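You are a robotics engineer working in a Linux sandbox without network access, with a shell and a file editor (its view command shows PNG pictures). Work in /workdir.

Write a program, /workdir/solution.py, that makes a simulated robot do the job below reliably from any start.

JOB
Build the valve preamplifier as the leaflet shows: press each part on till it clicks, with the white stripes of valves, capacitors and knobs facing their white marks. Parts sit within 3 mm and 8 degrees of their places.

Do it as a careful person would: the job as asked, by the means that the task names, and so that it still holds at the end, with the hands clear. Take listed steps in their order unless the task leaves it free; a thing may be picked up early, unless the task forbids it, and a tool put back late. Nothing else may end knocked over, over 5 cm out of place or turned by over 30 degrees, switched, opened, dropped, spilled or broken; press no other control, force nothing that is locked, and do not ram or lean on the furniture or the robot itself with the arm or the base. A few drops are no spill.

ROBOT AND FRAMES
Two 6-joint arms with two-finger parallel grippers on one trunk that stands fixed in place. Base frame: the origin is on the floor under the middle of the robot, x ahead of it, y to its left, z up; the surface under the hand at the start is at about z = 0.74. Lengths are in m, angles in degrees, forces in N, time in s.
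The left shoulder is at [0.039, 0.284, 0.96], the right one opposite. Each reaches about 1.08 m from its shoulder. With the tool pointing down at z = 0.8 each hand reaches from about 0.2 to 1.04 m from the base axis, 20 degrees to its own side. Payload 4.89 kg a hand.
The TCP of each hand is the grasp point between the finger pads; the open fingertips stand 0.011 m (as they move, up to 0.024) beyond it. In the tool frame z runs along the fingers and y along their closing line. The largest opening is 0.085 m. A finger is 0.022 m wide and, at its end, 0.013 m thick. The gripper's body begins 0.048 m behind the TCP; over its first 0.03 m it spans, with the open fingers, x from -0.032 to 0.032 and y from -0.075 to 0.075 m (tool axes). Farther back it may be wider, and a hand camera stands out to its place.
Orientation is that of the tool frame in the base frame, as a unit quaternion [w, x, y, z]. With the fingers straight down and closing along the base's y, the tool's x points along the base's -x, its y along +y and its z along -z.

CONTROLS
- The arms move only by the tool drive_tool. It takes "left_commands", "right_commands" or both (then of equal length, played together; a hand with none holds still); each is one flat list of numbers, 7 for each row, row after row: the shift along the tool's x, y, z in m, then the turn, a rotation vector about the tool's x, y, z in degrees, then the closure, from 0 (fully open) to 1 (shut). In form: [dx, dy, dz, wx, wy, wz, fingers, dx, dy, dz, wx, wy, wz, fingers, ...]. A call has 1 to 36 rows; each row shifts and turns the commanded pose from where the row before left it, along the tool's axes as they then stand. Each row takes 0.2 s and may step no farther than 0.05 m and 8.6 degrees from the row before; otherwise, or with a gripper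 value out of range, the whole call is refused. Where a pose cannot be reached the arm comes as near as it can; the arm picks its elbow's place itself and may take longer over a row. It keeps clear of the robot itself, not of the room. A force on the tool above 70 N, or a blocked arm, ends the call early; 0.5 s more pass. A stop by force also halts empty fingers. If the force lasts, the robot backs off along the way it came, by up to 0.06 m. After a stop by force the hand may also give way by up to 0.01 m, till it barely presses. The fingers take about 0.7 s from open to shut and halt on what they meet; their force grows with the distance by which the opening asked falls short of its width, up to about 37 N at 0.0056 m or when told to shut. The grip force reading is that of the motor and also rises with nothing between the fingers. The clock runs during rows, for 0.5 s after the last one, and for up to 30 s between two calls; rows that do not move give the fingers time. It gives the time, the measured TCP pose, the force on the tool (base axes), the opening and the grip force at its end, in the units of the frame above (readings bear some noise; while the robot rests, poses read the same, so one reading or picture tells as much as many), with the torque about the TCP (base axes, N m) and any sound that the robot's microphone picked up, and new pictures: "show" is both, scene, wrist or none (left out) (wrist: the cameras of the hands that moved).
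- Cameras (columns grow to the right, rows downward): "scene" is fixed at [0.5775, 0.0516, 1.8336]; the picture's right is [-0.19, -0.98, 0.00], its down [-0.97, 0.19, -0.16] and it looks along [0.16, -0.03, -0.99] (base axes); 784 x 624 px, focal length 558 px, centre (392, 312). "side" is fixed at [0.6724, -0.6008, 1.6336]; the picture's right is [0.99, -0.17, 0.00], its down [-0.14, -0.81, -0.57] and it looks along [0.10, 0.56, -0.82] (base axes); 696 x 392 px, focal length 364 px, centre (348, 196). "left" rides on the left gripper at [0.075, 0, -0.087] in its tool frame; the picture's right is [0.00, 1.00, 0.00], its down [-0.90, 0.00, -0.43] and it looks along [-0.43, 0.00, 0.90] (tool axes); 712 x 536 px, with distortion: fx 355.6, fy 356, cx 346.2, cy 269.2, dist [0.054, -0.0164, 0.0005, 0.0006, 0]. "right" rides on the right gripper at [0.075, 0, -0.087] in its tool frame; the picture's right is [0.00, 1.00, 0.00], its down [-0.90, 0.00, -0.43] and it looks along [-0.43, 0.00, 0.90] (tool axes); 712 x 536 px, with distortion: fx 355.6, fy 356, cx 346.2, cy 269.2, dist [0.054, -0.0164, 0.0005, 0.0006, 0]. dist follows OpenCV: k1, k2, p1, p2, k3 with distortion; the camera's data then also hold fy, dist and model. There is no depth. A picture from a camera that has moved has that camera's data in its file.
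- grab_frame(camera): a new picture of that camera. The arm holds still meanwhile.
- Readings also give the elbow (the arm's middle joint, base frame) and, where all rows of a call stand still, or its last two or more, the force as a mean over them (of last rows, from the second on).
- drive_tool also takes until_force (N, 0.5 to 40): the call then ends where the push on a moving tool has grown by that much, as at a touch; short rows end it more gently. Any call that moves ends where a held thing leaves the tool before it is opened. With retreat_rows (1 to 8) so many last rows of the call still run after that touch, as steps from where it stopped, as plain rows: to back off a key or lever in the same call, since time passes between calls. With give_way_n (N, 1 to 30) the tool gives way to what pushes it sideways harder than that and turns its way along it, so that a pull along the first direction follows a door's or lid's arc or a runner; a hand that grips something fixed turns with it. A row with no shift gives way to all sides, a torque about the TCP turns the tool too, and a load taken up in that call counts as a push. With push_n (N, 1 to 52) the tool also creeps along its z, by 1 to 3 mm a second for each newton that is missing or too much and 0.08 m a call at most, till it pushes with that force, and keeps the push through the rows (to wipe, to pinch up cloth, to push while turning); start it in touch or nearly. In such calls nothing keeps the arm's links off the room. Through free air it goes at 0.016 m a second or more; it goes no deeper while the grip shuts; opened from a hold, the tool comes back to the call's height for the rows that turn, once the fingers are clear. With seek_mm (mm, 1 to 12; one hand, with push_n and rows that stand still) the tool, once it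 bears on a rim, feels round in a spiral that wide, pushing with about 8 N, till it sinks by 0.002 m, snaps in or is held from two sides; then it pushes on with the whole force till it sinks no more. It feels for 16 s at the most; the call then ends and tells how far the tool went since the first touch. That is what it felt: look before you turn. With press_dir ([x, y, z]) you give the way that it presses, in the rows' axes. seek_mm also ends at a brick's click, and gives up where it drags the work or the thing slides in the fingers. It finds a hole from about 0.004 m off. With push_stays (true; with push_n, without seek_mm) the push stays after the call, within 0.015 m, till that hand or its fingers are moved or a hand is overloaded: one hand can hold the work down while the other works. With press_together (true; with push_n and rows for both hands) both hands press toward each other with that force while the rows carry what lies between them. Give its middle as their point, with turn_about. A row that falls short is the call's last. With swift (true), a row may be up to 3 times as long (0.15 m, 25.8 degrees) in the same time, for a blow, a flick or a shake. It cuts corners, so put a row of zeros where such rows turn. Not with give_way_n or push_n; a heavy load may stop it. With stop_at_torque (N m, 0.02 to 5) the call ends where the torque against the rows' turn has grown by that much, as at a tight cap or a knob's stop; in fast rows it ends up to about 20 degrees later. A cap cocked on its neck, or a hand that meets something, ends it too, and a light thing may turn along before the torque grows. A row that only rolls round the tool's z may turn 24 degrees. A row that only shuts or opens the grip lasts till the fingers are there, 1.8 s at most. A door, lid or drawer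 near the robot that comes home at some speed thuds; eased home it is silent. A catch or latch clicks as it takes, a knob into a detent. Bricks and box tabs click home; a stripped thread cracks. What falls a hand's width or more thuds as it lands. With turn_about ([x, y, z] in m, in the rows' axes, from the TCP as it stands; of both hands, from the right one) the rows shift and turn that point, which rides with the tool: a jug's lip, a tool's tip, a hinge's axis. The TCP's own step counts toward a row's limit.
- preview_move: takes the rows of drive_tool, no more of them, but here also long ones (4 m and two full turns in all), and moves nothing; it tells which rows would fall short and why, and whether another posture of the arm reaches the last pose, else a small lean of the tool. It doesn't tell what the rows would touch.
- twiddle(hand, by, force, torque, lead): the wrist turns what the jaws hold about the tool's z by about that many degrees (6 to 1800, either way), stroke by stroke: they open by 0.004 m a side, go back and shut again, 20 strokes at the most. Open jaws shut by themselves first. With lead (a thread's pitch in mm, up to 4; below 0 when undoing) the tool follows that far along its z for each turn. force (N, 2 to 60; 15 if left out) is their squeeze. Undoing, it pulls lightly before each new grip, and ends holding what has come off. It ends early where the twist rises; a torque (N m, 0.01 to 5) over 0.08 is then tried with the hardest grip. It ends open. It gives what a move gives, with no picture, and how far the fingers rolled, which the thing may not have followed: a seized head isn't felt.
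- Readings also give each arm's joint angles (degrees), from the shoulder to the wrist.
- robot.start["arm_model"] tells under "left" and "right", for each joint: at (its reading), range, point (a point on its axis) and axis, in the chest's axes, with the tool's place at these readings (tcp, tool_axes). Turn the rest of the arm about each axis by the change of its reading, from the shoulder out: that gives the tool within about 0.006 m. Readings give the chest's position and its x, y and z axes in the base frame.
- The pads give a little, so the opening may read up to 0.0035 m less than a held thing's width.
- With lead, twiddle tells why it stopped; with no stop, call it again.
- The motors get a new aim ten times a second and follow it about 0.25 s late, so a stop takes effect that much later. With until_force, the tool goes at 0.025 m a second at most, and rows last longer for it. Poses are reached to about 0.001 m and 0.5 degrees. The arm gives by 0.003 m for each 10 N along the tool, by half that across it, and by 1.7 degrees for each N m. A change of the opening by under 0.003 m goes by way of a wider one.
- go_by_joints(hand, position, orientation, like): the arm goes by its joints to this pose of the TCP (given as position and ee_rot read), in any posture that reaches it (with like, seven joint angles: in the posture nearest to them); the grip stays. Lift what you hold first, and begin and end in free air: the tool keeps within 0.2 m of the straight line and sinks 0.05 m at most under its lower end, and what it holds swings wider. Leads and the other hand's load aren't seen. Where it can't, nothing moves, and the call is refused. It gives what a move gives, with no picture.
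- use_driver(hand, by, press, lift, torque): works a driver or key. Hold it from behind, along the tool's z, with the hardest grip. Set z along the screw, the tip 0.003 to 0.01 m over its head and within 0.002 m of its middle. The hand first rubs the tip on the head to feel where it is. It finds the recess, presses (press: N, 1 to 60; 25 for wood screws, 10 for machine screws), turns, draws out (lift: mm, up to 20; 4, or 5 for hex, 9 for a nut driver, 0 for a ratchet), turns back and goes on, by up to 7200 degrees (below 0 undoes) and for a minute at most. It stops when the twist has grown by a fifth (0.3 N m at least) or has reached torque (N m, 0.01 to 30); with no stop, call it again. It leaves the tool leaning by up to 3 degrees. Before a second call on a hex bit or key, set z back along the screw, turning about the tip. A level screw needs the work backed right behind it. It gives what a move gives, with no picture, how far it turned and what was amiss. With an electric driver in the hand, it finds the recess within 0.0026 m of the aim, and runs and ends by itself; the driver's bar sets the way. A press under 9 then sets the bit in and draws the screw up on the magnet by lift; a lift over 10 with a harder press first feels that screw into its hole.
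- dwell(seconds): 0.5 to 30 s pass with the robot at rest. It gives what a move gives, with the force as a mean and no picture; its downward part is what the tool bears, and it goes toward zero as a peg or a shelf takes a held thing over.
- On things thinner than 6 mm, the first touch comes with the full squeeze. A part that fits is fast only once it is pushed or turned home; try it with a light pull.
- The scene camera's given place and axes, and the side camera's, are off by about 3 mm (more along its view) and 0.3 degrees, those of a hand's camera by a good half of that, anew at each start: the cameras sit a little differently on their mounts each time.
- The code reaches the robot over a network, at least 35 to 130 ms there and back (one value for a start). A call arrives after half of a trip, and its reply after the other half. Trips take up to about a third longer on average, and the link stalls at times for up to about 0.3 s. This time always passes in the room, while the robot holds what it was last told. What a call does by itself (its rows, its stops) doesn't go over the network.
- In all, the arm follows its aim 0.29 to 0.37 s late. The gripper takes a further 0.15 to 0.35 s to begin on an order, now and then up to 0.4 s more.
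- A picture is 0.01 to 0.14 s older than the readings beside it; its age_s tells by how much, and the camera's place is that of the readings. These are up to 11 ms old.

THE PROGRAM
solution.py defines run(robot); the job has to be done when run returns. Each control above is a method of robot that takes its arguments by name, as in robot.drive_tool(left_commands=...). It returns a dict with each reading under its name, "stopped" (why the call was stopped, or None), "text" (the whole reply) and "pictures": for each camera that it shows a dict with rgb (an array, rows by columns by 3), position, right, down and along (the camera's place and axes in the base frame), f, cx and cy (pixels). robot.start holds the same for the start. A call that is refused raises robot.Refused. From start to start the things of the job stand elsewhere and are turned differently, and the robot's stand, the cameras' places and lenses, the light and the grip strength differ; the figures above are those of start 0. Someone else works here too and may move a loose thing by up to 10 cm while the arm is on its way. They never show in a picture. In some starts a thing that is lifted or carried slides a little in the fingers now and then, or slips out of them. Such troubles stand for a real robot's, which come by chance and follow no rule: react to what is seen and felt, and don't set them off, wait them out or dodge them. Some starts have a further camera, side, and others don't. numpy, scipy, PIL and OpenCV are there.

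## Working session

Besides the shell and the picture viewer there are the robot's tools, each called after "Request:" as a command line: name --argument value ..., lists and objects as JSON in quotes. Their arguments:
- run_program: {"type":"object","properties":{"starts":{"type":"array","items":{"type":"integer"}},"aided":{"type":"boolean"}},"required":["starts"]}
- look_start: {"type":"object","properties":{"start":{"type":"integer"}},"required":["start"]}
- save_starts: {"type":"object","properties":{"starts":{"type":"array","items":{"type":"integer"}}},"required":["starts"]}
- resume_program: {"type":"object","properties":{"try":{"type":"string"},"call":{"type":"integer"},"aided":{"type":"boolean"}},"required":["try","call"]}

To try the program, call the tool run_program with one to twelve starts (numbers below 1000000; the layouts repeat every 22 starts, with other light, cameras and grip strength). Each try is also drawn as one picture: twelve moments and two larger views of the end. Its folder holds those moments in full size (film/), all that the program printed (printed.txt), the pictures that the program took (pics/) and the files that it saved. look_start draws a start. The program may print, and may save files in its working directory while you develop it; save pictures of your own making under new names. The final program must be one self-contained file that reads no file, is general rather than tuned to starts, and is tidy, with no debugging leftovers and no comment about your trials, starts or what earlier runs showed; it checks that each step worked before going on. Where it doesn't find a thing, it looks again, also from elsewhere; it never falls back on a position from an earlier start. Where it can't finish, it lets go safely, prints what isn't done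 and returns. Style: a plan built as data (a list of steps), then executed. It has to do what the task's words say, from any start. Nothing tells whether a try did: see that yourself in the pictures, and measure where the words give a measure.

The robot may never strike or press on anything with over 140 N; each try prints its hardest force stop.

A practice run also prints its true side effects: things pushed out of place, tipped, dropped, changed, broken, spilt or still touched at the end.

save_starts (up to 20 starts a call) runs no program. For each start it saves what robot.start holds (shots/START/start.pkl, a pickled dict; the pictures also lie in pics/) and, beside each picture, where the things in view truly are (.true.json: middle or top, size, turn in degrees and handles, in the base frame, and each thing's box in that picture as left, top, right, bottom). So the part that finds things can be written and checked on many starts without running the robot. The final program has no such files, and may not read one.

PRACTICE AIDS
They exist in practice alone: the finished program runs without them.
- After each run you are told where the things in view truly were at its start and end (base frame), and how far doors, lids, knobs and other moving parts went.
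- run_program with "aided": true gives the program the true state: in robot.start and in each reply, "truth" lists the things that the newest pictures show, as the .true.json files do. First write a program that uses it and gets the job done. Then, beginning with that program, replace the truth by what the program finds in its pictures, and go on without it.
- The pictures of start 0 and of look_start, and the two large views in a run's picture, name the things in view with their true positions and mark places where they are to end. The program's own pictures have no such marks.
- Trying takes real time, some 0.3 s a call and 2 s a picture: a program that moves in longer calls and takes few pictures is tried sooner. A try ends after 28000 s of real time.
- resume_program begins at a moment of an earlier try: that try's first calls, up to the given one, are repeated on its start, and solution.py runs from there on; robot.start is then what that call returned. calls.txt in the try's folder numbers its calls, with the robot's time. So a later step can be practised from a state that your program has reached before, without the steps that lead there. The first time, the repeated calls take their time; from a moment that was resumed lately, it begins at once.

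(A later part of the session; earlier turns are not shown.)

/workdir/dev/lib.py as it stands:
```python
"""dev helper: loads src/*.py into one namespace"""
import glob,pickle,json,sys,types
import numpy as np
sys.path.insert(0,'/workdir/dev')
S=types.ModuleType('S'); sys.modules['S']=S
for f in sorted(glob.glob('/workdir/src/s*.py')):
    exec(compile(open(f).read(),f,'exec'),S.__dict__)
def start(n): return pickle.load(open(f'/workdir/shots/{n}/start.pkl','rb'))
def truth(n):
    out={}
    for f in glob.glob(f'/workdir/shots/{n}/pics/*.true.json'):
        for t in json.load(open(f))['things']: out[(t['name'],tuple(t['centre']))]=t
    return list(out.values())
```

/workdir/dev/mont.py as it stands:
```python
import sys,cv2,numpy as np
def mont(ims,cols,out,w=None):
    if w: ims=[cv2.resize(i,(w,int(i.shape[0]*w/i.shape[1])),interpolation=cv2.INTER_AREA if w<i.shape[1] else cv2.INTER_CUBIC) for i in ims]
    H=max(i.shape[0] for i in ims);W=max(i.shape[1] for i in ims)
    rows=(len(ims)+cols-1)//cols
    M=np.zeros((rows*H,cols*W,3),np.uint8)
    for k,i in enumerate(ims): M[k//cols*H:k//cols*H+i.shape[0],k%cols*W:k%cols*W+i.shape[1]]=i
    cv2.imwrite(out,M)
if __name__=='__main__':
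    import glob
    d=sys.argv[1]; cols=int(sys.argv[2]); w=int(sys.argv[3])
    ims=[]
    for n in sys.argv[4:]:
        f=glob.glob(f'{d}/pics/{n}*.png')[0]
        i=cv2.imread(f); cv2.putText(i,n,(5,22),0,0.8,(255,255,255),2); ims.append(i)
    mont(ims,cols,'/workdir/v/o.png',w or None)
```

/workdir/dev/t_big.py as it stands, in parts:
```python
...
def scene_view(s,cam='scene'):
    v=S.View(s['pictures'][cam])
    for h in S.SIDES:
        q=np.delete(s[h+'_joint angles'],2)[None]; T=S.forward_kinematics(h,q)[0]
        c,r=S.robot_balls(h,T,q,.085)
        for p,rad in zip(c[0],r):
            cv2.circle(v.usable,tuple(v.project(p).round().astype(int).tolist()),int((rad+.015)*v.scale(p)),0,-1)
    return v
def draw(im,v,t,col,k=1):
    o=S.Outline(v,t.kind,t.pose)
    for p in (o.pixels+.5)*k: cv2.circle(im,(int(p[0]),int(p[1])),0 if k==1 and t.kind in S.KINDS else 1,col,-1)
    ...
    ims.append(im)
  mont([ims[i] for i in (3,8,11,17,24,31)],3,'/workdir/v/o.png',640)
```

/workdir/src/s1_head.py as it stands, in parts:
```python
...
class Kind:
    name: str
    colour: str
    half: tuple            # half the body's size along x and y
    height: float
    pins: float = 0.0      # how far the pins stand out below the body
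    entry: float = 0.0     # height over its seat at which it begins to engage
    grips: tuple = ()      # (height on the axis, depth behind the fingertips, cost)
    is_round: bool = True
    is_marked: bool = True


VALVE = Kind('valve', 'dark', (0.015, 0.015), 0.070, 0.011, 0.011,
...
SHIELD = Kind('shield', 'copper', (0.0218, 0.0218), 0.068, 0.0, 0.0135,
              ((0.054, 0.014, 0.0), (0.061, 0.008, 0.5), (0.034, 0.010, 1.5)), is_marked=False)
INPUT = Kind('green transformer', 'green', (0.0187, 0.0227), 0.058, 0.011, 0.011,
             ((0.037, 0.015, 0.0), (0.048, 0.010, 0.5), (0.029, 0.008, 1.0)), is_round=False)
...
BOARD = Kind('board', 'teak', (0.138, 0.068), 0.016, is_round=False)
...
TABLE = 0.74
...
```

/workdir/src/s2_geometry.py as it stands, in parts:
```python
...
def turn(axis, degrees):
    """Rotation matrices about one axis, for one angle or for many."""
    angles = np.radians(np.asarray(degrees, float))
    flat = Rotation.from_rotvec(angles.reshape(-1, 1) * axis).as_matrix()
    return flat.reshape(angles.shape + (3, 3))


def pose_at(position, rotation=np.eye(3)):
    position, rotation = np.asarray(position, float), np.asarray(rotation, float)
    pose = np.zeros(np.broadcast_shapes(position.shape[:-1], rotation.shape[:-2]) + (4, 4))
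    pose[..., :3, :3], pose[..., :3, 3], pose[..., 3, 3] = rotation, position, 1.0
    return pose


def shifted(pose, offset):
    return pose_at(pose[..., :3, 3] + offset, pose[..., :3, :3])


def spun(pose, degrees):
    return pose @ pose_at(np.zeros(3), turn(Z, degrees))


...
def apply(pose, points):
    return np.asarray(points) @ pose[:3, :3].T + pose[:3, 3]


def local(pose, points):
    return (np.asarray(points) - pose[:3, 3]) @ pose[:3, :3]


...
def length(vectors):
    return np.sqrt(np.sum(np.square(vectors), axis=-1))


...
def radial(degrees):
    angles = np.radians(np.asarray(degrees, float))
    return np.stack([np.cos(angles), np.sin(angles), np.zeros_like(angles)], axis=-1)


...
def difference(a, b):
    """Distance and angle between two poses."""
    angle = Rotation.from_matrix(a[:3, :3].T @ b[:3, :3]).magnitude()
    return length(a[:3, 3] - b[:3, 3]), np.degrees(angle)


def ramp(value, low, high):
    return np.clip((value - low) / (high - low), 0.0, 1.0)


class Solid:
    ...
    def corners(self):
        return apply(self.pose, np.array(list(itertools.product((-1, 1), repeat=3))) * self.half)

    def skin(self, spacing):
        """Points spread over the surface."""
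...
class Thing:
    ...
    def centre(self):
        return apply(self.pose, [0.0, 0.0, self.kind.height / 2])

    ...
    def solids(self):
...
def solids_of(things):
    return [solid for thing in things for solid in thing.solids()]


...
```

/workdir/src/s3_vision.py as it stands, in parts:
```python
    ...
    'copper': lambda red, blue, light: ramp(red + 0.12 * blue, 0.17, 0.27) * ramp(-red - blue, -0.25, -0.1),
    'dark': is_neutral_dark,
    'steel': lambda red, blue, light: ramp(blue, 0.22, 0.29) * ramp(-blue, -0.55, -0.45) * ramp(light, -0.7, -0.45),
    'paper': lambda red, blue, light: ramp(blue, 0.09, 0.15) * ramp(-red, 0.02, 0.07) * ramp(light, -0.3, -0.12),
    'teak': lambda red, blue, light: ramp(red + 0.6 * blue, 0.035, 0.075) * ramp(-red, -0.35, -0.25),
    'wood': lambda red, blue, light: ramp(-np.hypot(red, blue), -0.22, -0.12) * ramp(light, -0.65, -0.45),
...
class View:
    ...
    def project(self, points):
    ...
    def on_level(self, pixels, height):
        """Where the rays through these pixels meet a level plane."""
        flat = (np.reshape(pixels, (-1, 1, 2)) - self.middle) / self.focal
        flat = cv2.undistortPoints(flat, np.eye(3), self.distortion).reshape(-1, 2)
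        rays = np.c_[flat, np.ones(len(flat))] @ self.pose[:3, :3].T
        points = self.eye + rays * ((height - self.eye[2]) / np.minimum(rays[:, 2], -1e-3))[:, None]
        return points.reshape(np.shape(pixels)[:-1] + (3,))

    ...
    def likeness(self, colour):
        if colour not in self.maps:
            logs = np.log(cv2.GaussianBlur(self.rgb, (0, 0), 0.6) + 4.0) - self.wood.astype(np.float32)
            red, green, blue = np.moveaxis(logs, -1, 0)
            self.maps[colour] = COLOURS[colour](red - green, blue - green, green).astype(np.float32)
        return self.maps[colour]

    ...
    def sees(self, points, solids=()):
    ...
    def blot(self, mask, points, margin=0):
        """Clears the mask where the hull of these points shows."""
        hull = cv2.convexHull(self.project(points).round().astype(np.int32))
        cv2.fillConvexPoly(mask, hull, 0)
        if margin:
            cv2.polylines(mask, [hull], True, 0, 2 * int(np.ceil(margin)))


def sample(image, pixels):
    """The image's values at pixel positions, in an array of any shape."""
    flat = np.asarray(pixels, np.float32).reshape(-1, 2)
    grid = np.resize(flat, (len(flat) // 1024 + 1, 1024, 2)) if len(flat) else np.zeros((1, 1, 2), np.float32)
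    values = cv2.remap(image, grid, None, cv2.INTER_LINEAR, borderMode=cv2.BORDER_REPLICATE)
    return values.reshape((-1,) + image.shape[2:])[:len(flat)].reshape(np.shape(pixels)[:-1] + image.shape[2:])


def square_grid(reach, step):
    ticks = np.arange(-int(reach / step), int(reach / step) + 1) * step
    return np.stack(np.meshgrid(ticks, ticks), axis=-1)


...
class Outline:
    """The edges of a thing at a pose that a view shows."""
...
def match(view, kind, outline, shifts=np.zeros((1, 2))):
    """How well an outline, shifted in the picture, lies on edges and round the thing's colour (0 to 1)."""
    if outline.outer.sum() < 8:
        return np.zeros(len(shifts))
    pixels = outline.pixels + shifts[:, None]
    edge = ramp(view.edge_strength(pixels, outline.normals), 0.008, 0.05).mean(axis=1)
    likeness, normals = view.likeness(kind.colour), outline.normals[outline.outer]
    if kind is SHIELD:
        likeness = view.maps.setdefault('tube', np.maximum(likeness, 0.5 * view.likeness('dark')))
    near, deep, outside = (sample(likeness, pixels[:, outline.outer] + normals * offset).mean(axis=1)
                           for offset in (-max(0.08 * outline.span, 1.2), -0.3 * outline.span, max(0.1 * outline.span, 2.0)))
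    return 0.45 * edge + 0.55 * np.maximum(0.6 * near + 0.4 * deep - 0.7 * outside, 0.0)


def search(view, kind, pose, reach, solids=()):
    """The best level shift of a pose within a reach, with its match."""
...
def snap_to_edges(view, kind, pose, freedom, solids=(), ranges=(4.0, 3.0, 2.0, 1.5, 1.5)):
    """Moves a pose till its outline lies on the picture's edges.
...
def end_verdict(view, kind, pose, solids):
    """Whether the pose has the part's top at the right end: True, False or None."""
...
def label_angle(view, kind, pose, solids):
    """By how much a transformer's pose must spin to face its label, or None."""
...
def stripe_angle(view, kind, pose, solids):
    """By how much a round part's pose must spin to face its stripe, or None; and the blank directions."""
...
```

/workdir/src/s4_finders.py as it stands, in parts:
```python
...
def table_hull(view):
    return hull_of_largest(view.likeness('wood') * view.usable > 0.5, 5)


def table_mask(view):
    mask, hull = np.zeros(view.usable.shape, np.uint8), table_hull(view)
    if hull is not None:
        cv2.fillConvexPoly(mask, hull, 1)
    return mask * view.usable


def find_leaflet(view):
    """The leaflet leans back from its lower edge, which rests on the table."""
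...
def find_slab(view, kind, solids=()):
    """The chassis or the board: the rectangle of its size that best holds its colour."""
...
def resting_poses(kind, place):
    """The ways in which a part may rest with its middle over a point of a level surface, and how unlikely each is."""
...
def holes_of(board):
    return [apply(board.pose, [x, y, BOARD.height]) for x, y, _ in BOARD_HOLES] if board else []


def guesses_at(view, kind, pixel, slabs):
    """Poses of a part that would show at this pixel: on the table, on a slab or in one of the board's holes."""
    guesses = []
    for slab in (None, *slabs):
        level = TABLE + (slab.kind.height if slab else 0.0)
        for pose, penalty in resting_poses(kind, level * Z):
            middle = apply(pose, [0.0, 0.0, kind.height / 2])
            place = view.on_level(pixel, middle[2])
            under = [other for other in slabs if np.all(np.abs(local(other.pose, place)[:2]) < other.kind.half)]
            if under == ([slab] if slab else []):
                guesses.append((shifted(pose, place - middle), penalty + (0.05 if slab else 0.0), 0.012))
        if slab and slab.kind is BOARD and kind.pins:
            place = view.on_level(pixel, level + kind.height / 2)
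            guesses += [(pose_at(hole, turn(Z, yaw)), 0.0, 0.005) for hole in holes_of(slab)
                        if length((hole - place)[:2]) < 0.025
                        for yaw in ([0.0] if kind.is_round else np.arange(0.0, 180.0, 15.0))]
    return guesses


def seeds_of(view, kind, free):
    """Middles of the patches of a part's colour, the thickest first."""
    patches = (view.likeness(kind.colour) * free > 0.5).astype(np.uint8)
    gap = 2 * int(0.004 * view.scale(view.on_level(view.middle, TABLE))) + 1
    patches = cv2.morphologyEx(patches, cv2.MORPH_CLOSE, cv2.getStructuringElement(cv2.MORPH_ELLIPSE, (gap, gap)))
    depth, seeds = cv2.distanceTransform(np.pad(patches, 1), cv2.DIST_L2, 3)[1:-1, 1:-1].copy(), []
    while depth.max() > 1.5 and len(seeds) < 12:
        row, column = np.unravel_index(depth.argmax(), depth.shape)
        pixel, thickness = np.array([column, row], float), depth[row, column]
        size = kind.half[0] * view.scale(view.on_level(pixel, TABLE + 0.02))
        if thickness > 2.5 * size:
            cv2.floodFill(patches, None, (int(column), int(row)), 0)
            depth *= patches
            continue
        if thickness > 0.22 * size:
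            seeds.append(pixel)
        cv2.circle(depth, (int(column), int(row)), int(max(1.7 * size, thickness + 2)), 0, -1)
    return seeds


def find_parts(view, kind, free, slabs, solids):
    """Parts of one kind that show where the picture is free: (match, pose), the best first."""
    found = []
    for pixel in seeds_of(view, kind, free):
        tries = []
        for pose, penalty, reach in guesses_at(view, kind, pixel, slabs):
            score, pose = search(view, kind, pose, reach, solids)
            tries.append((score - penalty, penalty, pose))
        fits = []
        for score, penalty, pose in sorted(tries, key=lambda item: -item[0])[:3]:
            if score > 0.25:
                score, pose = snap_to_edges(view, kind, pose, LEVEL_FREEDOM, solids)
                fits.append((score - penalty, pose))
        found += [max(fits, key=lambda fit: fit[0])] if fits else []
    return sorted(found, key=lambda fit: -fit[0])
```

```bash
cd /workdir && python3 - <<'E'
import re
p='src/s3_vision.py'; s=open(p).read()
s=s.replace("""    'paper': lambda red, blue, light: ramp(blue, 0.09, 0.15) * ramp(-red, 0.02, 0.07) * ramp(light, -0.3, -0.12),""","""    'paper': lambda red, blue, light: ramp(blue, 0.09, 0.14) * ramp(-blue, -0.30, -0.26) * ramp(light, 0.08, 0.18),""")
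open(p,'w').write(s)
E
cat > dev/t_parts.py <<'E'
from t_big import *
import sys
NAME={S.VALVE:'valve',S.SHIELD:'valve shield',S.INPUT:'transformer',S.OUTPUT:'transformer',S.CAPACITOR:'capacitor',S.BLACK_KNOB:'large knob',S.RED_KNOB:'small knob'}
def both(n):
    out={}
    for m in (n%22,n%22+22):
        if m<40:
            for t in truth(m): out[(t['name'],tuple(t['centre']))]=t
    return list(out.values())
if __name__=='__main__':
  for n in map(int,sys.argv[1:]):
    s=start(n); v=scene_view(s); t0=time.time()
    L=S.find_leaflet(v); C=S.find_slab(v,S.CHASSIS); B=S.find_slab(v,S.BOARD,C.solids())
    free=S.table_mask(v)
    for so in L.solids()+C.solids(): v.blot(free,so.corners(),1)
    T=both(n); line=[]
    for k in S.KINDS:
        o=[]
        for sc,pose in S.find_parts(v,k,free,[C,B],C.solids()[:1]):
            th=S.Thing(k,pose); t=min(T,key=lambda t:np.hypot(*(np.array(t['centre'][:2])-th.centre[:2])))
            d=np.hypot(*(np.array(t['centre'][:2])-th.centre[:2]))
            ok=t['name']==NAME[k] and d<.016 and (t['tilt']<20)==th.is_upright and abs(t['centre'][2]+(.005 if k.pins and t['tilt']<20 else 0)-th.centre[2])<.004
            o.append('%d%s'%(sc*100,'' if ok else '!'+(t['name'][-4:] if d<.025 else '')))
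        line.append(k.name[:3]+' '+','.join(o))
    print(n,' | '.join(line),round(time.time()-t0))
E
cd dev && (python3 t_parts.py $(seq 0 19) > /tmp/a.txt & python3 t_parts.py $(seq 20 39) > /tmp/b.txt; wait; cat /tmp/a.txt /tmp/b.txt)
```

```text
0 cap 88 | gre 83,62!rmer | yel 89,88 | red 92,90 | shi 91,91,81,81,79,77 | bla 94,93,83!alve,79!alve,79!alve,70!rmer,59!,55!itor,54!,51!,46!,33! | val 92,85!knob,80,79,71!itor,67!knob,63!,59!itor,55!,45!,41!,39! 15
1 cap 89,89,85 | gre 87,60!rmer,32! | yel 93,60!rmer,46,33! | red 97,94 | shi 81,65,63,58!ield,56 | bla 90,85!alve,81!alve,80,71!ield,66!,64!alve,62!,62!alve,58!,54!,42! | val 86,80!knob,78,72!ield,69!knob,69,69,68!,58!alve,52!,52!,50! 19
2 cap 96,90,74,70 | gre 83,63!,60!,58!,56!,50!,39!,37!,36!,36!,31! | yel 89,45!rmer | red 96,95 | shi 81,74,73,60!ield,56,53 | bla 91,78!alve,77!alve,75!ield,74!alve,57!ield,39!,35!,34!,24! | val 83!knob,81,80,77,72!ield,65!ield,38!,37!,37!,28! 20
3 cap 94,94,76,76 | gre 87 | yel 70,70 | red 94,91 | shi 92,91,89,88,81,80 | bla 90,71!alve,54!,53!,53!,53!,51!,48!,48!,46!,44!,42! | val 74,68!knob,50!,47!,44!,43!,43!,42!,42!,41!,40!,38! 11
4 cap 91,88,87,75 | gre 79,79 | yel 92,57!rmer,40 | red 94,92,53!ield,53!ield | shi 66,62,57,56,55 | bla 93,84!ield,75!ield,74!alve,74!alve,73!alve,61!ield,59!,56!itor,52!ield,35!,31! | val 85,82!ield,82,80,77!knob,69!ield,62!itor,58!ield,57!,50!,42!,31! 17
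5 cap 92,92,85,84 | gre 86,68,47!,46!,38!,37!,27! | yel 91,90 | red 95,93,63!ield | shi 92,92,91,91,83,55 | bla 87!alve,86,73!alve,61!alve,47!,44!,39!,37!,36!,33!,30!,28! | val 83,78!knob,62,46!,46!,44!alve,38!,36!,35!,30!,30! 16
6 cap 93,93,82,82 | gre 78,78 | yel 91,91 | red 94,94,59!ield,49!ield | shi 94,94,84,83,70!,64,63,48! | bla 91,79!alve,77!alve,75!alve,46!,30!,28!,27!,27!,26! | val 84,78,77,62!knob,55!,42!,31!,29!,29!,27!,26!,25! 12
7 cap 83,81,81 | gre 81 | yel 83,66 | red 93,86 | shi 78,76,62,59 | bla 89!alve,84!alve,82,81!alve,56!ield,55!,55!ield,54!rmer,31!,28!,27!,18! | val 85,85,83,77!knob,60!ield,58!ield,46!,41!rmer,31!,30!,27! 10
8 cap 97,97,96,96 | gre 80,77,66!,65!,42!,42!,38! | yel 88,87 | red 96,96,45!ield | shi 91,91,80,80,78,60 | bla 85,83,76!alve,56!ield,53!rmer,52!ield,50!,49!,45!,33!,27! | val 89,74!knob,68!knob,54!ield,53!ield,46!rmer,41!,41!,38!,37!,36!,35! 17
9 cap 93,76,76 | gre 80 | yel  | red 96,94,37! | shi 93,93,82,81,72 | bla 91,83!alve,82!alve,72!alve,52!,46!ield,46!,34!,32!,28!,27! | val 81,81,80,62!knob,49!ield,37!,36!oard,36!,34!,32!,26! 10
10 cap 83,83,82!itor,82!itor | gre 78,78,58!,54!,43!,40!,37! | yel 87,87,53 | red 93,92,56!ield | shi 69,68,61,60,58 | bla 93,82!alve,79!alve,78!ield,75!alve,63!ield,63!ield,56!,45!rmer,45!,33!,28! | val 86,82,79,78!knob,67!ield,64!ield,62!ield,50!,40!,37!,34!,31! 20
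11 cap 81,75 | gre 76 | yel 96,96 | red 94 | shi 82,80,73,73 | bla 88,80!alve,70!alve,59!ield,58!rmer,54!,53!,51!,48!,43!,35!,33! | val 81!knob,80,72,65!ield,50!,43!,43!,42!,42!rmer,39!,36!,33! 12
12 cap 76,76,57 | gre 76,64,56!,56!,53!,52!,46!,43!,39!,35!,33!,28! | yel 66,46 | red 95,90,61!ield | shi 90,90,78,77,60,57 | bla 95,92,80!alve,78!alve,73!alve,62!ield,51!,30!,28!,27! | val 88,82,81!knob,81!knob,77,61!ield,43!,26!,26! 21
13 cap 95,95,90,64 | gre 80 | yel 88,62,54 | red 95,94,52!ield | shi 90,90,80,77,74,59 | bla 95,87,80!alve,73!alve,69!alve,55!ield,53!ield,47!,43!,39!,35!,33! | val 84,84,80,70!knob,55!knob,55!ield,48!ield,45!,41!,39!,39!,27! 15
14 cap 79,79 | gre 83,58 | yel 86,70 | red 96,95 | shi 95,93,93,91,74!ield | bla 96,93,76!alve,76!alve,68!,66!,55!,54!,53!rmer,52! | val 83,78,66!knob,60!knob,59!,48!,47!,43!,42!,37!,24! 14
15 cap 88,88,73,72 | gre 79,79,78!,74!,69!,61!,59! | yel 89,89 | red 94,91 | shi 85,85,84,83 | bla 94,82!alve,75!alve,64!alve,62!,61!,40!,39!,39!,37!,37!,36! | val 82,82,80!knob,69,60!,46!,41!,41!,40!,40!,39!,39! 20
16 cap 96,82,81 | gre 97,97,58! | yel 87,62 | red 94,92 | shi 93,88,88,70 | bla 93,92!alve,89!alve,77!,60!,51!ield,51!,48!rmer,47!,43!,42!,41! | val 91,90,86!knob,65!,49!,45!,42!ield,40!,37!,35!,35!,35! 16
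17 cap 89,89,73!itor,73!itor | gre 83 | yel 88,69,41 | red 96,92 | shi 92,92,84,83,83,83 | bla 95,84,77!alve,74!alve,59!,53!,53!itor,46!,45!,43!,40!,38! | val 84,81!knob,79,77!knob,54!,52!,51!,48!,44!,40!,40!,35! 16
18 cap 87,87,85 | gre 74,50!,41!,39!,37!,36! | yel 90,90,61 | red 95,92,58!ield,46!ield | shi 88,88,83,83,72,70 | bla 89,85,84!alve,71!alve,54!,54!,44!,41!,36!,36!,30!,30! | val 85,83!knob,81!knob,76,50!,45!,44!,43!,39!,33!,33!,30! 22
19 cap 94,93,86,86 | gre 79 | yel 89,89,56 | red 93,87 | shi 97,94,94,94,94,73!ield | bla 91,89,83!alve,76!alve,76!alve,50!,47!rmer,44!,41!,41!,35!,32! | val 88,86,83,78!knob,54!,54!,46!,40!,38!,37!rmer,36!,33! 17
20 cap 91,91,81,81 | gre 82 | yel 91,54,54,53 | red 92,90 | shi 95,95,92,92,75,71 | bla 94,86,82!alve,72!alve,49!,46!rmer,43!,38!,36!,36!,34!,32! | val 80,79,68!knob,65!knob,56!,45!,42!,39!,38!,36!rmer,34!,26! 17
21 cap 96,96,92,92 | gre 78,66!,58!,56!,56!,54!,43!,41!,38!,38! | yel 92,92 | red 93,90,51!ield | shi 91,91,87,86,84,82,47!,44!,39! | bla 93,93,91!alve,74!alve,58!rmer,47!,41!,39!,33!,32!,28! | val 90,80!knob,78,69!knob,49!,41!,39!,39!,36!,36!,25!,25! 24
22 cap 90,90,68 | gre 88,88,49!,48!,46!,44!,44!,42!,42! | yel 88,62!rmer,39!rmer | red 95,91,42! | shi 86,86,82,82,75,63 | bla 96,95,89!alve,80!alve,70!alve,60!,52!,48!,35!,31!,30!,28! | val 90,88!knob,79,73!knob,46!,45!,41!,38!,35!,30!,28!,26! 20
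23 cap 93,93,90,90 | gre 76,73! | yel 79,59 | red 96,96,35! | shi 90,90,82,81,79,65 | bla 96,92,84!alve,69!alve,59!,57!alve,47!ield,34!,33!,30! | val 87,83!knob,79!knob,78,78,47!ield,46!,35!,28!,26! 13
24 cap 97,97,95,95 | gre 87 | yel 87,86 | red 96,91 | shi 80,80,74,73,59!ield,49!,47!,45!,44!,44!,43!,42! | bla 95,93,85!alve,80!alve,49!,36!,32!,31!,28!,27! | val 88!knob,87,85,84!knob,44!,41!,36!,32!,30!,29!,25! 15
25 cap 92,92 | gre 80,61!,60!,47!,47!,41!,40!,39!,34! | yel 86,86 | red 96,91,52!ield | shi 91,91,82,79,75,74 | bla 93,86!alve,71!,64!,63!rmer,62!alve,52!ield,48!,45! | val 82,75!alve,67!,67!knob,63!,54!ield,53!,38!,37! 16
26 cap 87,87,86,86 | gre 74,57,47 | yel 91,91,37 | red 94,88,61!ield,54!ield | shi 81,68,61,60,57!ield | bla 95,80!alve,78!alve,73!alve,63!,59!ield,57!ield,53!,49!,37!,30!,29! | val 88!knob,81,78,77,65!ield,61!,60!ield,47!,46!,40!,30!,29! 16
27 cap 94,94,85,85 | gre 80,80,64!,53! | yel 90,90,47 | red 96,94,53!ield | shi 94,94,91,76,73,53!ield | bla 84,80!alve,80!alve,64!alve,60!alve,54!,52!,50!,48!,33!,29! | val 84,84,83,75!knob,69,52!,50!,47!,47!,43!,41!,33! 14
28 cap 88,88,82,82 | gre 81,81 | yel 88,88 | red 89,54!ield,53!ield | shi 72,67,59!ield,58!ield | bla 96,95,78!alve,76!alve,73!alve,67!ield,59!,58!ield,54!,49!,38!,30! | val 88!knob,78,77,73,71!knob,68!ield,56!,53!ield,46!,46!,45!,33! 14
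29 cap 80,73,73 | gre 80,69!,55!,55!,55!,53! | yel 79,79 | red 91,90,51!ield | shi 73,69,66,56,55 | bla 80!alve,79!alve,78!alve,66!ield,59!ield,55!ield,54!ield,37!,31!,30!,30!,20! | val 76,74,73,73!ield,62!ield,61!ield,51!ield,41!,34!,32!,32! 15
30 cap 89,89,88,88 | gre 85,85,53!,51!,48!,48! | yel 87,70 | red 98,96 | shi 93,93,92,91 | bla 94,83!alve,72!,72!alve,68!alve,66!,64!,56!,52!,50!,31!,29! | val 82,79,76,75!,71!knob,61!,59!,54!,53!,45!,32!,31! 16
31 cap 94,94,75,75 | gre 78,78 | yel 80,80,41!rmer | red 96,96 | shi 87,87,76,61 | bla 93,87!alve,83!alve,79!alve,59!ield,58!,54!,51!,50!,49!,38!,35! | val 85,82,80,68!knob,61!ield,45!,43!,42!,42!,42!,41!,38! 15
32 cap 82,82,81,81 | gre 85,85,65!,63!,60!,58!,55!,45!,44!,42!,41!,36! | yel 92,91,51,48 | red 94 | shi 86,68,68 | bla 96,82!,82!alve,78!alve,64!ield,47!,41!,41!,38!,33!,30!,17! | val 81,80!knob,76,66!ield,58!,56!,47!,41!,38!,35!,33!,31! 21
33 cap 75,74 | gre  | yel 96,96 | red 95,94,59!ield | shi 88,83,83,71,61 | bla 95,87!alve,83!alve,76!,70!alve,65!ield,57!,52!,50!ield,45!,33!,32! | val 82,81,81!knob,72,71,70!ield,70!,51!,51!,48!,32!,31! 13
34 cap 73,72 | gre 82,68!,60!,59!,59!,58,56!,50!,47!,46!,41!,38! | yel 53,45!rmer | red 93,92,59!ield | shi 88,87,86,77,77,68 | bla 96,93,85!alve,74!alve,74!alve,63!,61!,46!,44!,34!,33! | val 80,80,80,79!knob,70!knob,48!,47!,39!,39!,38!,28! 28
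35 cap 96,96,95,95 | gre 79,47!,41!,35! | yel 89,54,51,38!rmer | red 96,95,46!ield | shi 87,87,79,79,77,76 | bla 96,95,76!alve,72!alve,67!alve,59!,57!ield,57!ield,56!,49!,46!,39! | val 89,86,76,67!,65!knob,56!ield,53!ield,46!,43!,42!,37!,36!rmer 21
36 cap 86,86,82,82 | gre 73,66,56!,46!,45!,41! | yel 83,65 | red 93,89 | shi 94,94,63,62!ield,57 | bla 94,77!alve,74!alve,53!,51!,47!rmer,32!,32!,30!,27!,19! | val 80,79,70!,48!,48!,45!,41!,32!,32!,31! 18
37 cap 91,91,76,76 | gre 78,76 | yel 89,60!rmer,51! | red 96 | shi 82,82,79,78,59 | bla 88,82!alve,79!alve,76!alve,72!ield,64!,56!,51!,50!,44!,41!,39! | val 86,84,84!knob,79,72!ield,69!,48!,45!,42!,37!,35!,32! 14
38 cap 93,82 | gre 83,79,52!,48!,41!,39!,38! | yel 85,57 | red 94,93 | shi 90,89,87,86,86 | bla 95,86!alve,82!alve,82,81!alve,65!,48!,48!,43!,34!,33!,28! | val 89,85,83,83!knob,67!,65!knob,47!,44!,40!,38!,35!,27! 22
39 cap 90,89,74!itor | gre 77 | yel 56,49,41 | red 87,84 | shi 88,87,79,76,65,57!ield | bla 95,93,83!alve,66!ield,61!,58!ield,55!,43!,41!,34!,31!,30! | val 86!knob,86!knob,83,63!ield,57!ield,54!,54!,49!,34!,31!,30!,28! 15
```

```bash
cd /workdir && python3 - <<'E'
p='src/s4_finders.py'; s=open(p).read()
i=s.index('def seeds_of(')
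s=s[:i]+'''def seeds_of(view, kind, free):
    """Middles of those patches of a part's colour that are about its size."""
    patches = (view.likeness(kind.colour) * free > 0.5).astype(np.uint8)
    gap = 2 * int(0.004 * view.scale(view.on_level(view.middle, TABLE))) + 1
    patches = cv2.morphologyEx(patches, cv2.MORPH_CLOSE, cv2.getStructuringElement(cv2.MORPH_ELLIPSE, (gap, gap)))
    count, labels, stats, middles = cv2.connectedComponentsWithStats(patches)
    seeds = []
    for index in range(1, count):
        left, top, width, height, area = stats[index]
        scale = view.scale(view.on_level(middles[index], TABLE + kind.height / 2))
        share = area / (2 * kind.half[0] * max(kind.height, 2 * kind.half[0]) * scale ** 2)
        is_cut = min(left, top, *(view.size - [left + width, top + height])) == 0
        if 0.06 < share < (1.5 if is_cut else 5.0):
            pixels = np.argwhere(labels == index)[:, ::-1].astype(np.float32)
            seeds.append(middles[index])
            if share > 1.0:
                way = np.linalg.svd(pixels - middles[index], full_matrices=False)[2][0]
                along = (pixels - middles[index]) @ way
                seeds += [pixels[along * side > 0.25 * along.std()].mean(axis=0) for side in (-1, 1)]
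    return seeds


def evenness(view, kind, pose):
    """How plain the middle of a part looks, from 0 to 1: a knob is plain, a valve's glass glitters."""
    centre = apply(pose, [0.0, 0.0, kind.height - (VALVE_GLASS if kind is VALVE else 0.0)])
    disc = square_grid(1.0, 0.125).reshape(-1, 2)
    pixels = view.project(centre) + disc[length(disc) < 1.0] * 0.0105 * view.scale(centre)
    logs = np.log(sample(view.rgb, pixels).mean(axis=1) + 15.0)
    return ramp(-np.median(np.abs(logs - np.median(logs))), -0.16, -0.07)


def settle(view, kind, pose, solids):
    """Fits a pose that is nearly right; tells how well the part then matches."""
    score, pose = snap_to_edges(view, kind, pose, LEVEL_FREEDOM, solids)
    if kind.colour == 'dark' and pose[2, 2] > 0.98:
        score -= 0.25 * abs(evenness(view, kind, pose) - (kind is BLACK_KNOB))
    return score, pose


def find_parts(view, kind, free, slabs, solids, odds):
    """Parts of one kind where the picture is free, in poses no more unlikely than 'odds': (match, kind, pose)."""
    found = []
    for pixel in seeds_of(view, kind, free):
        tries = [(*search(view, kind, pose, reach, solids), penalty)
                 for pose, penalty, reach in guesses_at(view, kind, pixel, slabs) if penalty <= odds]
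        for score, pose, penalty in sorted(tries, key=lambda item: item[2] - item[0])[:2]:
            if score > 0.3:
                score, pose = settle(view, kind, pose, solids)
                found.append((score - penalty, kind, pose))
    return found
'''
open(p,'w').write(s)
E
cat > src/s5_bench.py <<'E'
# ------------------------------------------------------------------ what is known of the table

FOUND, LOST = 0.52, 0.40      # matches over which a part is believed, and under which it is gone
CLOSE = 0.30                  # a look from nearer than this is good enough to grip by


class Bench:
    """The things on the table, as last seen."""

    def __init__(self):
        self.chassis = self.board = self.leaflet = self.table = None
        self.loose, self.done = [], []
        self.held = None

    def seat(self, step):
        return self.chassis.pose @ pose_at(step.seat, turn(Z, step.faces))

    def slabs(self):
        return [slab for slab in (self.chassis, self.board) if slab]

    def solids(self, *without):
        mounted = [Thing(step.kind, self.seat(step)) for step in self.done]
        things = [*self.slabs(), self.leaflet, *mounted, *self.loose]
        return solids_of(thing for thing in things if thing and thing not in without)

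    def missing(self, kind):
        known = [*self.loose, *self.done, *([self.held] if self.held else [])]
        return sum(step.kind is kind for step in PLAN) - sum(item.kind is kind for item in known)

    def find_furnishings(self, view):
        """Finds the table, the leaflet, the chassis and the board; keeps closer looks that still hold."""
        hull = table_hull(view)
        if self.table is None and hull is not None:
            self.table = view.on_level(hull, TABLE)[:, :2].astype(np.float32)
        self.leaflet = find_leaflet(view) or self.leaflet
        for name, kind in (('chassis', CHASSIS), ('board', BOARD)):
            old, new = getattr(self, name), find_slab(view, kind)
            if new and (not old or np.any(np.array(difference(old.pose, new.pose)) > (0.016, 3.0))):
                setattr(self, name, new)

    def observe(self, view):
        """Brings the loose parts up to date from a view, and looks there for those that are missing."""
        free, shown = table_mask(view), []
        for part in sorted(self.loose, key=lambda part: length(part.centre - view.eye)):
            shown.append(self.revisit(view, part))
        if any(self.missing(kind) > 0 for kind in KINDS):
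            for solid in self.solids(self.board, *self.loose) + solids_of(filter(None, shown)) + view.screens:
                view.blot(free, solid.skin(0.02), 0.002 * view.scale(solid.centre))
            self.discover(view, free)

    def revisit(self, view, part):
        """Checks a part against a view; gives it as that view shows it, or None if it is gone."""
        distance, solids = length(part.centre - view.eye), self.solids(part, self.board)
        share = Outline(view, part.kind, part.pose, solids).share
        is_overview = view.eye[2] > TABLE + 0.7
        if share < 0.55 or (distance > 0.38 and not is_overview):
            return part
        reach = 0.014 if max(distance, part.seen_from) > 0.5 else 0.006
        score, pose = settle(view, part.kind, search(view, part.kind, part.pose, reach, solids)[1], solids)
        if distance < CLOSE and part.kind is not SHIELD and (score < 0.7 or not part.is_upright):
            free_score, free_pose = snap_to_edges(view, part.kind, pose, FULL_FREEDOM, solids, (8, 6, 4, 3, 2, 2, 1.5))
            if free_score > score + 0.08 and not Thing(part.kind, free_pose).is_upright:
                score, pose = free_score, free_pose
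        if score < LOST and share > 0.8:
            self.loose.remove(part)
            return None
        if score > FOUND and (distance < 1.25 * part.seen_from or (distance < CLOSE and share > 0.9)):
            part.pose, part.seen_from = pose, distance
        if score > FOUND and distance < CLOSE:
            read_marks(view, part, solids)
        return Thing(part.kind, pose)

    def discover(self, view, free):
        for odds in (0.0, 1.0):
            for colour in dict.fromkeys(kind.colour for kind in KINDS):
                kinds = [kind for kind in KINDS if kind.colour == colour]
                if all(self.missing(kind) <= 0 for kind in kinds):
                    continue
                solids = self.solids(self.board)
                found = [fit for kind in kinds for fit in find_parts(view, kind, free, self.slabs(), solids, odds)]
                for score, kind, pose in sorted(found, key=lambda fit: -fit[0]):
                    part = Thing(kind, pose)
                    part.seen_from = length(part.centre - view.eye)
                    if score > FOUND + (0.1 if odds == 0.0 else 0.0) and self.has_room_for(part):
                        self.loose.append(part)
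                        view.blot(free, part.solids()[0].skin(0.01), 0.002 * view.scale(part.centre))
                        if part.seen_from < CLOSE:
                            read_marks(view, part, solids)

    def has_room_for(self, part):
        """Whether a newly seen part can be real. A close look outvotes a far one."""
        axis = apply(part.pose, np.linspace(0.25, 0.75, 3)[:, None] * part.kind.height * Z)
        if any(solid.distance(axis).min() < 0.4 * min(part.kind.half[0], 0.015) for solid in self.solids()):
            return False
        if self.missing(part.kind) <= 0:
            rivals = [other for other in self.loose if other.kind is part.kind and other.seen_from > 0.5]
            if part.seen_from > CLOSE or not rivals:
                return False
            self.loose = [other for other in self.loose if other not in rivals]
        return True


def read_marks(view, part, solids):
    """Turns a part's frame so that it agrees with the end and the stripe or label that the view shows."""
    kind = part.kind
    if not part.knows_top:
        verdict = end_verdict(view, kind, part.pose, solids)
        if verdict is False:
            part.pose = part.pose @ pose_at(kind.height * Z, DOWNWARD)
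        part.knows_top = verdict is not None
    if not kind.is_marked:
        angle = 0.0
    elif kind.is_round:
        angle, blank = stripe_angle(view, kind, part.pose, solids)
        part.blank_sides += list(blank)
    else:
        angle = label_angle(view, kind, part.pose, solids)
    if angle is not None:
        part.pose, part.knows_face = spun(part.pose, angle), True
        part.knows_top |= kind in (RED_KNOB, BLACK_KNOB)
E
cat > dev/t_parts.py <<'E'
from t_big import *
import sys
NAME={S.VALVE:'valve',S.SHIELD:'valve shield',S.INPUT:'transformer',S.OUTPUT:'transformer',S.CAPACITOR:'capacitor',S.BLACK_KNOB:'large knob',S.RED_KNOB:'small knob'}
def both(n):
    out={}
    for m in (n%22,n%22+22):
        if m<40:
            for t in truth(m): out[(t['name'],tuple(t['centre']))]=t
    return list(out.values())
if __name__=='__main__':
  for n in map(int,sys.argv[1:]):
    s=start(n); v=scene_view(s); t0=time.time()
    b=S.Bench(); b.find_furnishings(v); b.observe(v)
    T=[t for t in both(n) if t['name'] in NAME.values()]; line=[]; used=[]
    for th in b.loose:
        k=th.kind; t=min(T,key=lambda t:np.hypot(*(np.array(t['centre'][:2])-th.centre[:2])))
        d=np.hypot(*(np.array(t['centre'][:2])-th.centre[:2]))
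        ok=t['name']==NAME[k] and d<.018 and (t['tilt']<20)==th.is_upright and abs(t['centre'][2]+(.005 if k.pins and t['tilt']<20 else 0)-th.centre[2])<.004
        if ok: used.append(t)
        else: line.append('BAD %s %s %s'%(k.name,th.centre.round(2),(t['name'],t['tilt'],t['centre'][2]) if d<.025 else ''))
    for t in T:
        if t not in used and S.sample(v.usable,v.project(np.array(t['centre'])+S.radial([0,90,180,270])*.015)).min()>.5: line.append('MISS %s %s'%(t['name'],t['centre']))
    if line or not b.leaflet: print(n,len(b.loose),len(T),bool(b.leaflet),' | '.join(line),round(time.time()-t0))
    im=s['pictures']['scene']['rgb'][...,::-1].copy(); im=cv2.resize(im,None,fx=2,fy=2,interpolation=cv2.INTER_CUBIC)
    for t in b.loose+[b.leaflet]:
        if t: draw(im,v,t,(255,0,255) if t.kind is S.VALVE else (0,255,0),2)
    cv2.imwrite(f'/tmp/det{n}.png',im)
E
cd dev && time (python3 t_parts.py $(seq 0 19) > /tmp/a.txt & python3 t_parts.py $(seq 20 39) > /tmp/b.txt; wait; cat /tmp/a.txt /tmp/b.txt)
```

```text
0 13 14 True MISS capacitor [0.771, 0.254, 0.771] 7
1 13 14 True BAD valve [ 0.8  -0.26  0.79] ('valve shield', 0, 0.774) | MISS valve shield [0.802, -0.261, 0.774] | MISS valve [0.763, 0.284, 0.785] 8
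2 13 14 True BAD black knob [ 0.85 -0.13  0.75] ('valve shield', 0, 0.774) | MISS valve shield [0.85, -0.125, 0.774] | MISS large knob [0.964, -0.094, 0.75] 8
3 14 14 True BAD valve [0.87 0.32 0.79]  | MISS valve [0.781, 0.246, 0.785] 16
4 13 21 True BAD valve [ 0.72 -0.37  0.79] ('valve shield', 0, 0.774) | BAD black knob [ 1.01 -0.09  0.76] ('valve', 0, 0.78) | MISS valve [0.652, -0.028, 0.78] | MISS valve shield [0.832, -0.424, 0.774] | MISS valve [1.011, -0.093, 0.78] | MISS valve shield [0.721, -0.367, 0.774] | MISS transformer [0.681, 0.319, 0.774] | MISS large knob [0.802, -0.336, 0.75] | MISS small knob [0.939, -0.135, 0.75] | MISS small knob [0.886, -0.301, 0.75] | MISS capacitor [0.668, 0.06, 0.754] | MISS large knob [0.801, -0.336, 0.75] 19
5 14 18 True MISS valve [0.719, -0.113, 0.78] | MISS valve shield [0.983, -0.381, 0.774] | MISS transformer [0.94, 0.112, 0.779] | MISS small knob [0.759, -0.32, 0.75] 6
6 14 14 True BAD black knob [ 0.75 -0.    0.75] ('small knob', 0, 0.75) 6
11 12 19 True MISS valve [0.772, 0.092, 0.785] | MISS transformer [0.739, 0.288, 0.774] | MISS transformer [0.978, -0.037, 0.774] | MISS large knob [0.864, -0.342, 0.75] | MISS large knob [0.693, -0.535, 0.75] 5
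12 14 18 True MISS valve [0.992, -0.12, 0.78] | MISS large knob [0.978, -0.207, 0.75] | MISS valve shield [0.883, -0.351, 0.774] | MISS valve shield [0.912, -0.516, 0.774] 5
14 13 14 True BAD valve [ 1.34 -0.28  0.76]  14
17 14 14 True BAD capacitor [0.96 0.31 0.75] ('capacitor', 67, 0.758) | MISS capacitor [0.962, 0.315, 0.758] 8
23 14 14 True BAD valve [0.7  0.19 0.79]  14
26 14 21 True MISS valve shield [0.832, -0.424, 0.774] | MISS transformer [0.681, 0.319, 0.774] | MISS capacitor [0.667, 0.06, 0.754] | MISS small knob [0.939, -0.135, 0.75] | MISS small knob [0.886, -0.301, 0.75] | MISS valve [0.652, -0.029, 0.78] | MISS large knob [0.801, -0.336, 0.75] 7
27 14 18 True MISS valve [0.719, -0.112, 0.78] | MISS valve shield [0.983, -0.38, 0.774] | MISS transformer [0.94, 0.113, 0.779] | MISS small knob [0.759, -0.319, 0.75] 9
28 13 14 True BAD red knob [ 0.73 -0.11  0.75] ('valve shield', 0, 0.774) | MISS valve shield [0.714, -0.107, 0.774] 9
29 14 14 True BAD black knob [0.72 0.14 0.76]  13
30 14 14 True BAD black knob [ 1.36 -0.44  0.75]  6
32 11 14 True BAD black knob [ 1.36 -0.04  0.75]  17
33 12 19 True BAD black knob [0.85 0.46 0.76]  | MISS valve [0.772, 0.091, 0.785] | MISS transformer [0.978, -0.038, 0.774] | MISS large knob [0.864, -0.343, 0.75] 18
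34 13 18 True MISS valve shield [0.911, -0.517, 0.774] | MISS valve [0.993, -0.119, 0.78] | MISS valve shield [0.883, -0.351, 0.774] | MISS large knob [0.979, -0.207, 0.75] 7
36 14 14 True BAD valve [ 0.7  -0.22  0.79] ('valve shield', 0, 0.774) | BAD black knob [1.35 0.4  0.75]  | MISS valve [0.634, 0.304, 0.78] 8
39 14 14 True BAD capacitor [0.97 0.31 0.75] ('capacitor', 67, 0.758) | MISS capacitor [0.962, 0.315, 0.758] 6
real	3m46.457s
user	6m43.707s
sys	0m1.293s
```

```bash
cd /workdir/dev && python3 - <<'E'
import re
s=open('t_parts.py').read()
s=s.replace("""            for t in truth(m): out[(t['name'],tuple(t['centre']))]=t""","""            for t in truth(m):
                if not any(t['name']==o['name'] and np.abs(np.array(t['centre'])-o['centre']).max()<.004 for o in out.values()): out[(t['name'],tuple(t['centre']))]=t""")
open('t_parts.py','w').write(s)
from t_parts import *
ims=[]
for n,p,c in ((0,(.771,.254,.78),'blue'),(1,(.802,-.261,.774),'copper'),(2,(.85,-.125,.774),'copper'),(3,(.781,.246,.785),'dark'),(3,(.87,.32,.79),'dark'),(4,(.72,-.367,.774),'copper'),(4,(1.01,-.093,.78),'dark'),(6,(.75,0,.75),'dark'),(23,(.7,.19,.79),'dark'),(28,(.714,-.107,.774),'copper'),(29,(.72,.14,.76),'dark'),(33,(.85,.46,.76),'dark')):
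    s=start(n); v=scene_view(s); u=v.project(np.array(p)).round().astype(int)
    a=cv2.imread(f'/tmp/det{n}.png')[max(2*u[1]-60,0):2*u[1]+60,2*u[0]-60:2*u[0]+60]
    l=(v.likeness(c)*255).astype(np.uint8)[max(u[1]-30,0):u[1]+30,u[0]-30:u[0]+30]
    ims+=[cv2.resize(a,(200,200)),cv2.resize(np.dstack([l]*3),(200,200))]
mont(ims,8,'/workdir/v/o.png')
E
```

```text
(no output)
```

View /workdir/v/o.png

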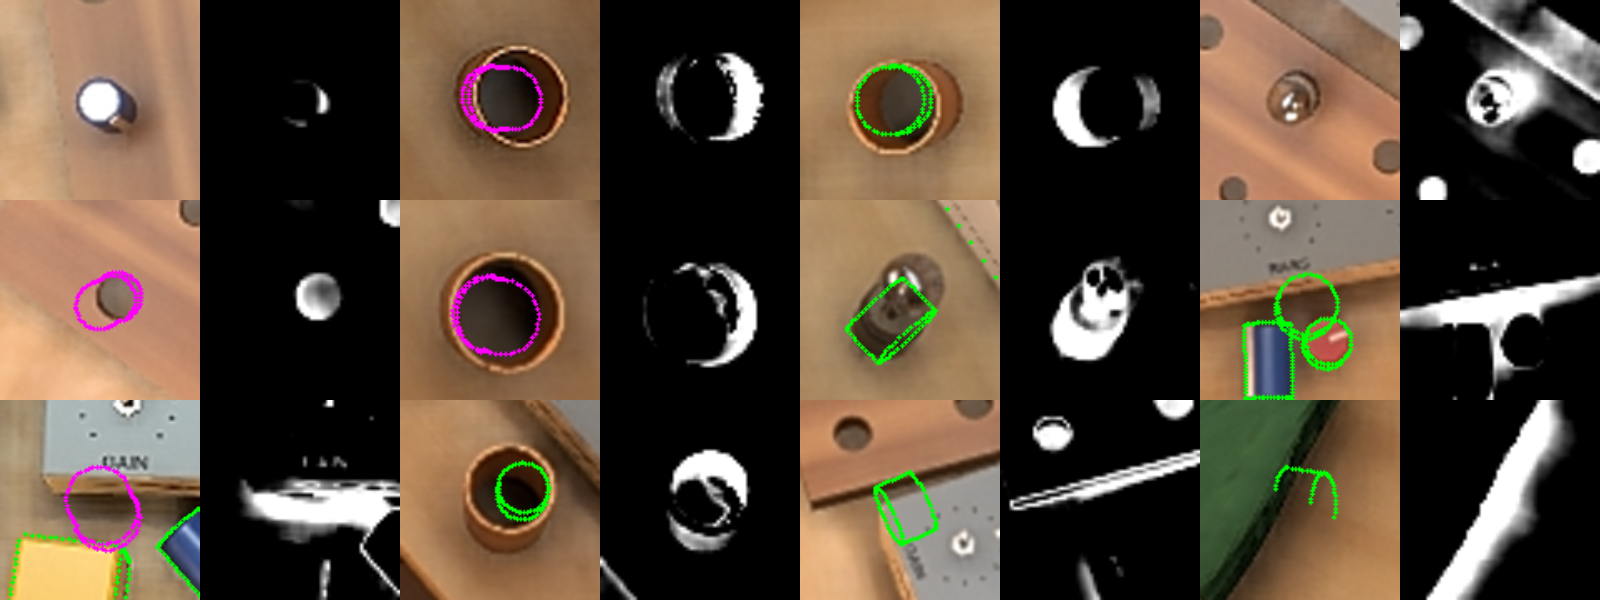

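```bash
cd /workdir && python3 - <<'E'
def sub(p,a,b):
    s=open(p).read(); assert a in s,(p,a); open(p,'w').write(s.replace(a,b))
p='src/s1_head.py'
sub(p,"""    is_marked: bool = True
""","""    is_marked: bool = True
    second_colour: str = 'pale'
""")
sub(p,"(0.034, 0.010, 1.5)), is_marked=False)","(0.034, 0.010, 1.5)),\n              is_marked=False, second_colour='shade')")
p='src/s3_vision.py'
sub(p,"""    'dark': is_neutral_dark,
""","""    'dark': is_neutral_dark,
    'shade': lambda red, blue, light: ramp(-light, 0.35, 0.6),
    'pale': lambda red, blue, light: ramp(blue, 0.15, 0.28) * ramp(light, -0.35, -0.1),
""")
sub(p,"""    likeness, normals = view.likeness(kind.colour), outline.normals[outline.outer]
    if kind is SHIELD:
        likeness = view.maps.setdefault('tube', np.maximum(likeness, 0.5 * view.likeness('dark')))
    near, deep, outside = (sample(likeness, pixels[:, outline.outer] + normals * offset).mean(axis=1)
                           for offset in (-max(0.08 * outline.span, 1.2), -0.3 * outline.span, max(0.1 * outline.span, 2.0)))
    return 0.45 * edge + 0.55 * np.maximum(0.6 * near + 0.4 * deep - 0.7 * outside, 0.0)
""","""    offsets = np.array([-max(0.1 * outline.span, 1.2), -0.3 * outline.span, max(0.1 * outline.span, 2.0)])
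    rings = pixels[:, outline.outer] + outline.normals[outline.outer] * offsets[:, None, None, None]
    own, second = sample(view.likeness(kind.colour), rings), sample(view.likeness(kind.second_colour), rings[:2])
    inside = np.maximum(own[:2], 0.75 * second).mean(axis=(0, 2)) * ramp(own[:2].mean(axis=(0, 2)), -0.02, 0.08)
    return 0.45 * edge + 0.55 * np.maximum(inside - 0.7 * own[2].mean(axis=1), 0.0)
""")
p='src/s4_finders.py'
s=open(p).read()
i=s.index('def guesses_at('); j=s.index('def seeds_of(')
s=s[:i]+'''def guesses_at(view, kind, pixel, slabs):
    """Poses of a part that would show at this pixel, on the table or on a slab, and how unlikely each is."""
    guesses = []
    for slab in (None, *slabs):
        for pose, penalty in resting_poses(kind, (TABLE + (slab.kind.height if slab else 0.0)) * Z):
            middle = apply(pose, [0.0, 0.0, kind.height / 2])
            place = view.on_level(pixel, middle[2])
            under = [other for other in slabs if np.all(np.abs(local(other.pose, place)[:2]) < other.kind.half)]
            if under == ([slab] if slab else []) and place[0] < 1.25:
                guesses.append((shifted(pose, place - middle), penalty + (0.05 if slab else 0.0)))
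    return guesses


'''+s[j:]
i=s.index('def find_parts(')
s=s[:i]+'''def find_parts(view, kind, free, slabs, solids, odds):
    """Parts of one kind where the picture is free, in poses no more unlikely than 'odds': (match, kind, pose)."""
    groups = [(guesses_at(view, kind, pixel, slabs), 1.1 * kind.half[0]) for pixel in seeds_of(view, kind, free)]
    for slab in slabs:
        for hole in holes_of(slab) if slab.kind is BOARD and kind.pins else ():
            if sample(free, view.project(hole + kind.height / 2 * Z)) > 0.5 and view.sees(hole[None])[0]:
                yaws = [0.0] if kind.is_round else np.arange(0.0, 180.0, 15.0)
                groups.append(([(pose_at(hole, turn(Z, yaw)), 0.0) for yaw in yaws], 0.008))
    found = []
    for guesses, reach in groups:
        tries = [(*search(view, kind, pose, reach, solids), penalty) for pose, penalty in guesses if penalty <= odds]
        for score, pose, penalty in sorted(tries, key=lambda item: item[2] - item[0])[:2]:
            if score > 0.35:
                score, pose = settle(view, kind, pose, solids)
                found.append((score - penalty, kind, pose))
    return found
'''
open(p,'w').write(s)
p='src/s5_bench.py'
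sub(p,"FOUND, LOST = 0.52, 0.40      # matches over which a part is believed, and under which it is gone","NEW, FOUND, LOST = 0.62, 0.52, 0.42      # the matches at which a part is believed, confirmed and given up")
sub(p,"score > FOUND + (0.1 if odds == 0.0 else 0.0) and","score > NEW and")
E
cd dev && time (python3 t_parts.py $(seq 0 19) > /tmp/a.txt & python3 t_parts.py $(seq 20 39) > /tmp/b.txt; wait; cat /tmp/a.txt /tmp/b.txt)
```

```text
1 14 14 True BAD black knob [ 1.16 -0.14  0.75]  | MISS large knob [0.672, -0.145, 0.75] 10
4 13 14 True MISS large knob [0.802, -0.336, 0.75] 18
6 14 14 True BAD black knob [ 0.75 -0.    0.75] ('small knob', 0, 0.75) 8
16 12 14 True BAD valve [ 0.69 -0.17  0.79] ('large knob', 0, 0.75) 13
17 14 14 True BAD capacitor [0.96 0.31 0.75] ('capacitor', 67, 0.758) | MISS capacitor [0.962, 0.315, 0.758] 9
29 14 14 True BAD black knob [0.72 0.14 0.75]  9
33 11 14 True BAD valve [ 0.69 -0.23  0.79]  | MISS valve [0.772, 0.091, 0.785] 19
36 13 14 True BAD valve [ 0.7  -0.22  0.79] ('valve shield', 0, 0.774) | BAD black knob [0.64 0.17 0.76] ('valve', 0, 0.78) | MISS valve [0.644, 0.17, 0.78] 18
39 14 14 True BAD capacitor [0.97 0.31 0.75] ('capacitor', 67, 0.758) | MISS capacitor [0.962, 0.315, 0.758] 8
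real	4m28.646s
user	7m58.590s
sys	0m1.232s
```

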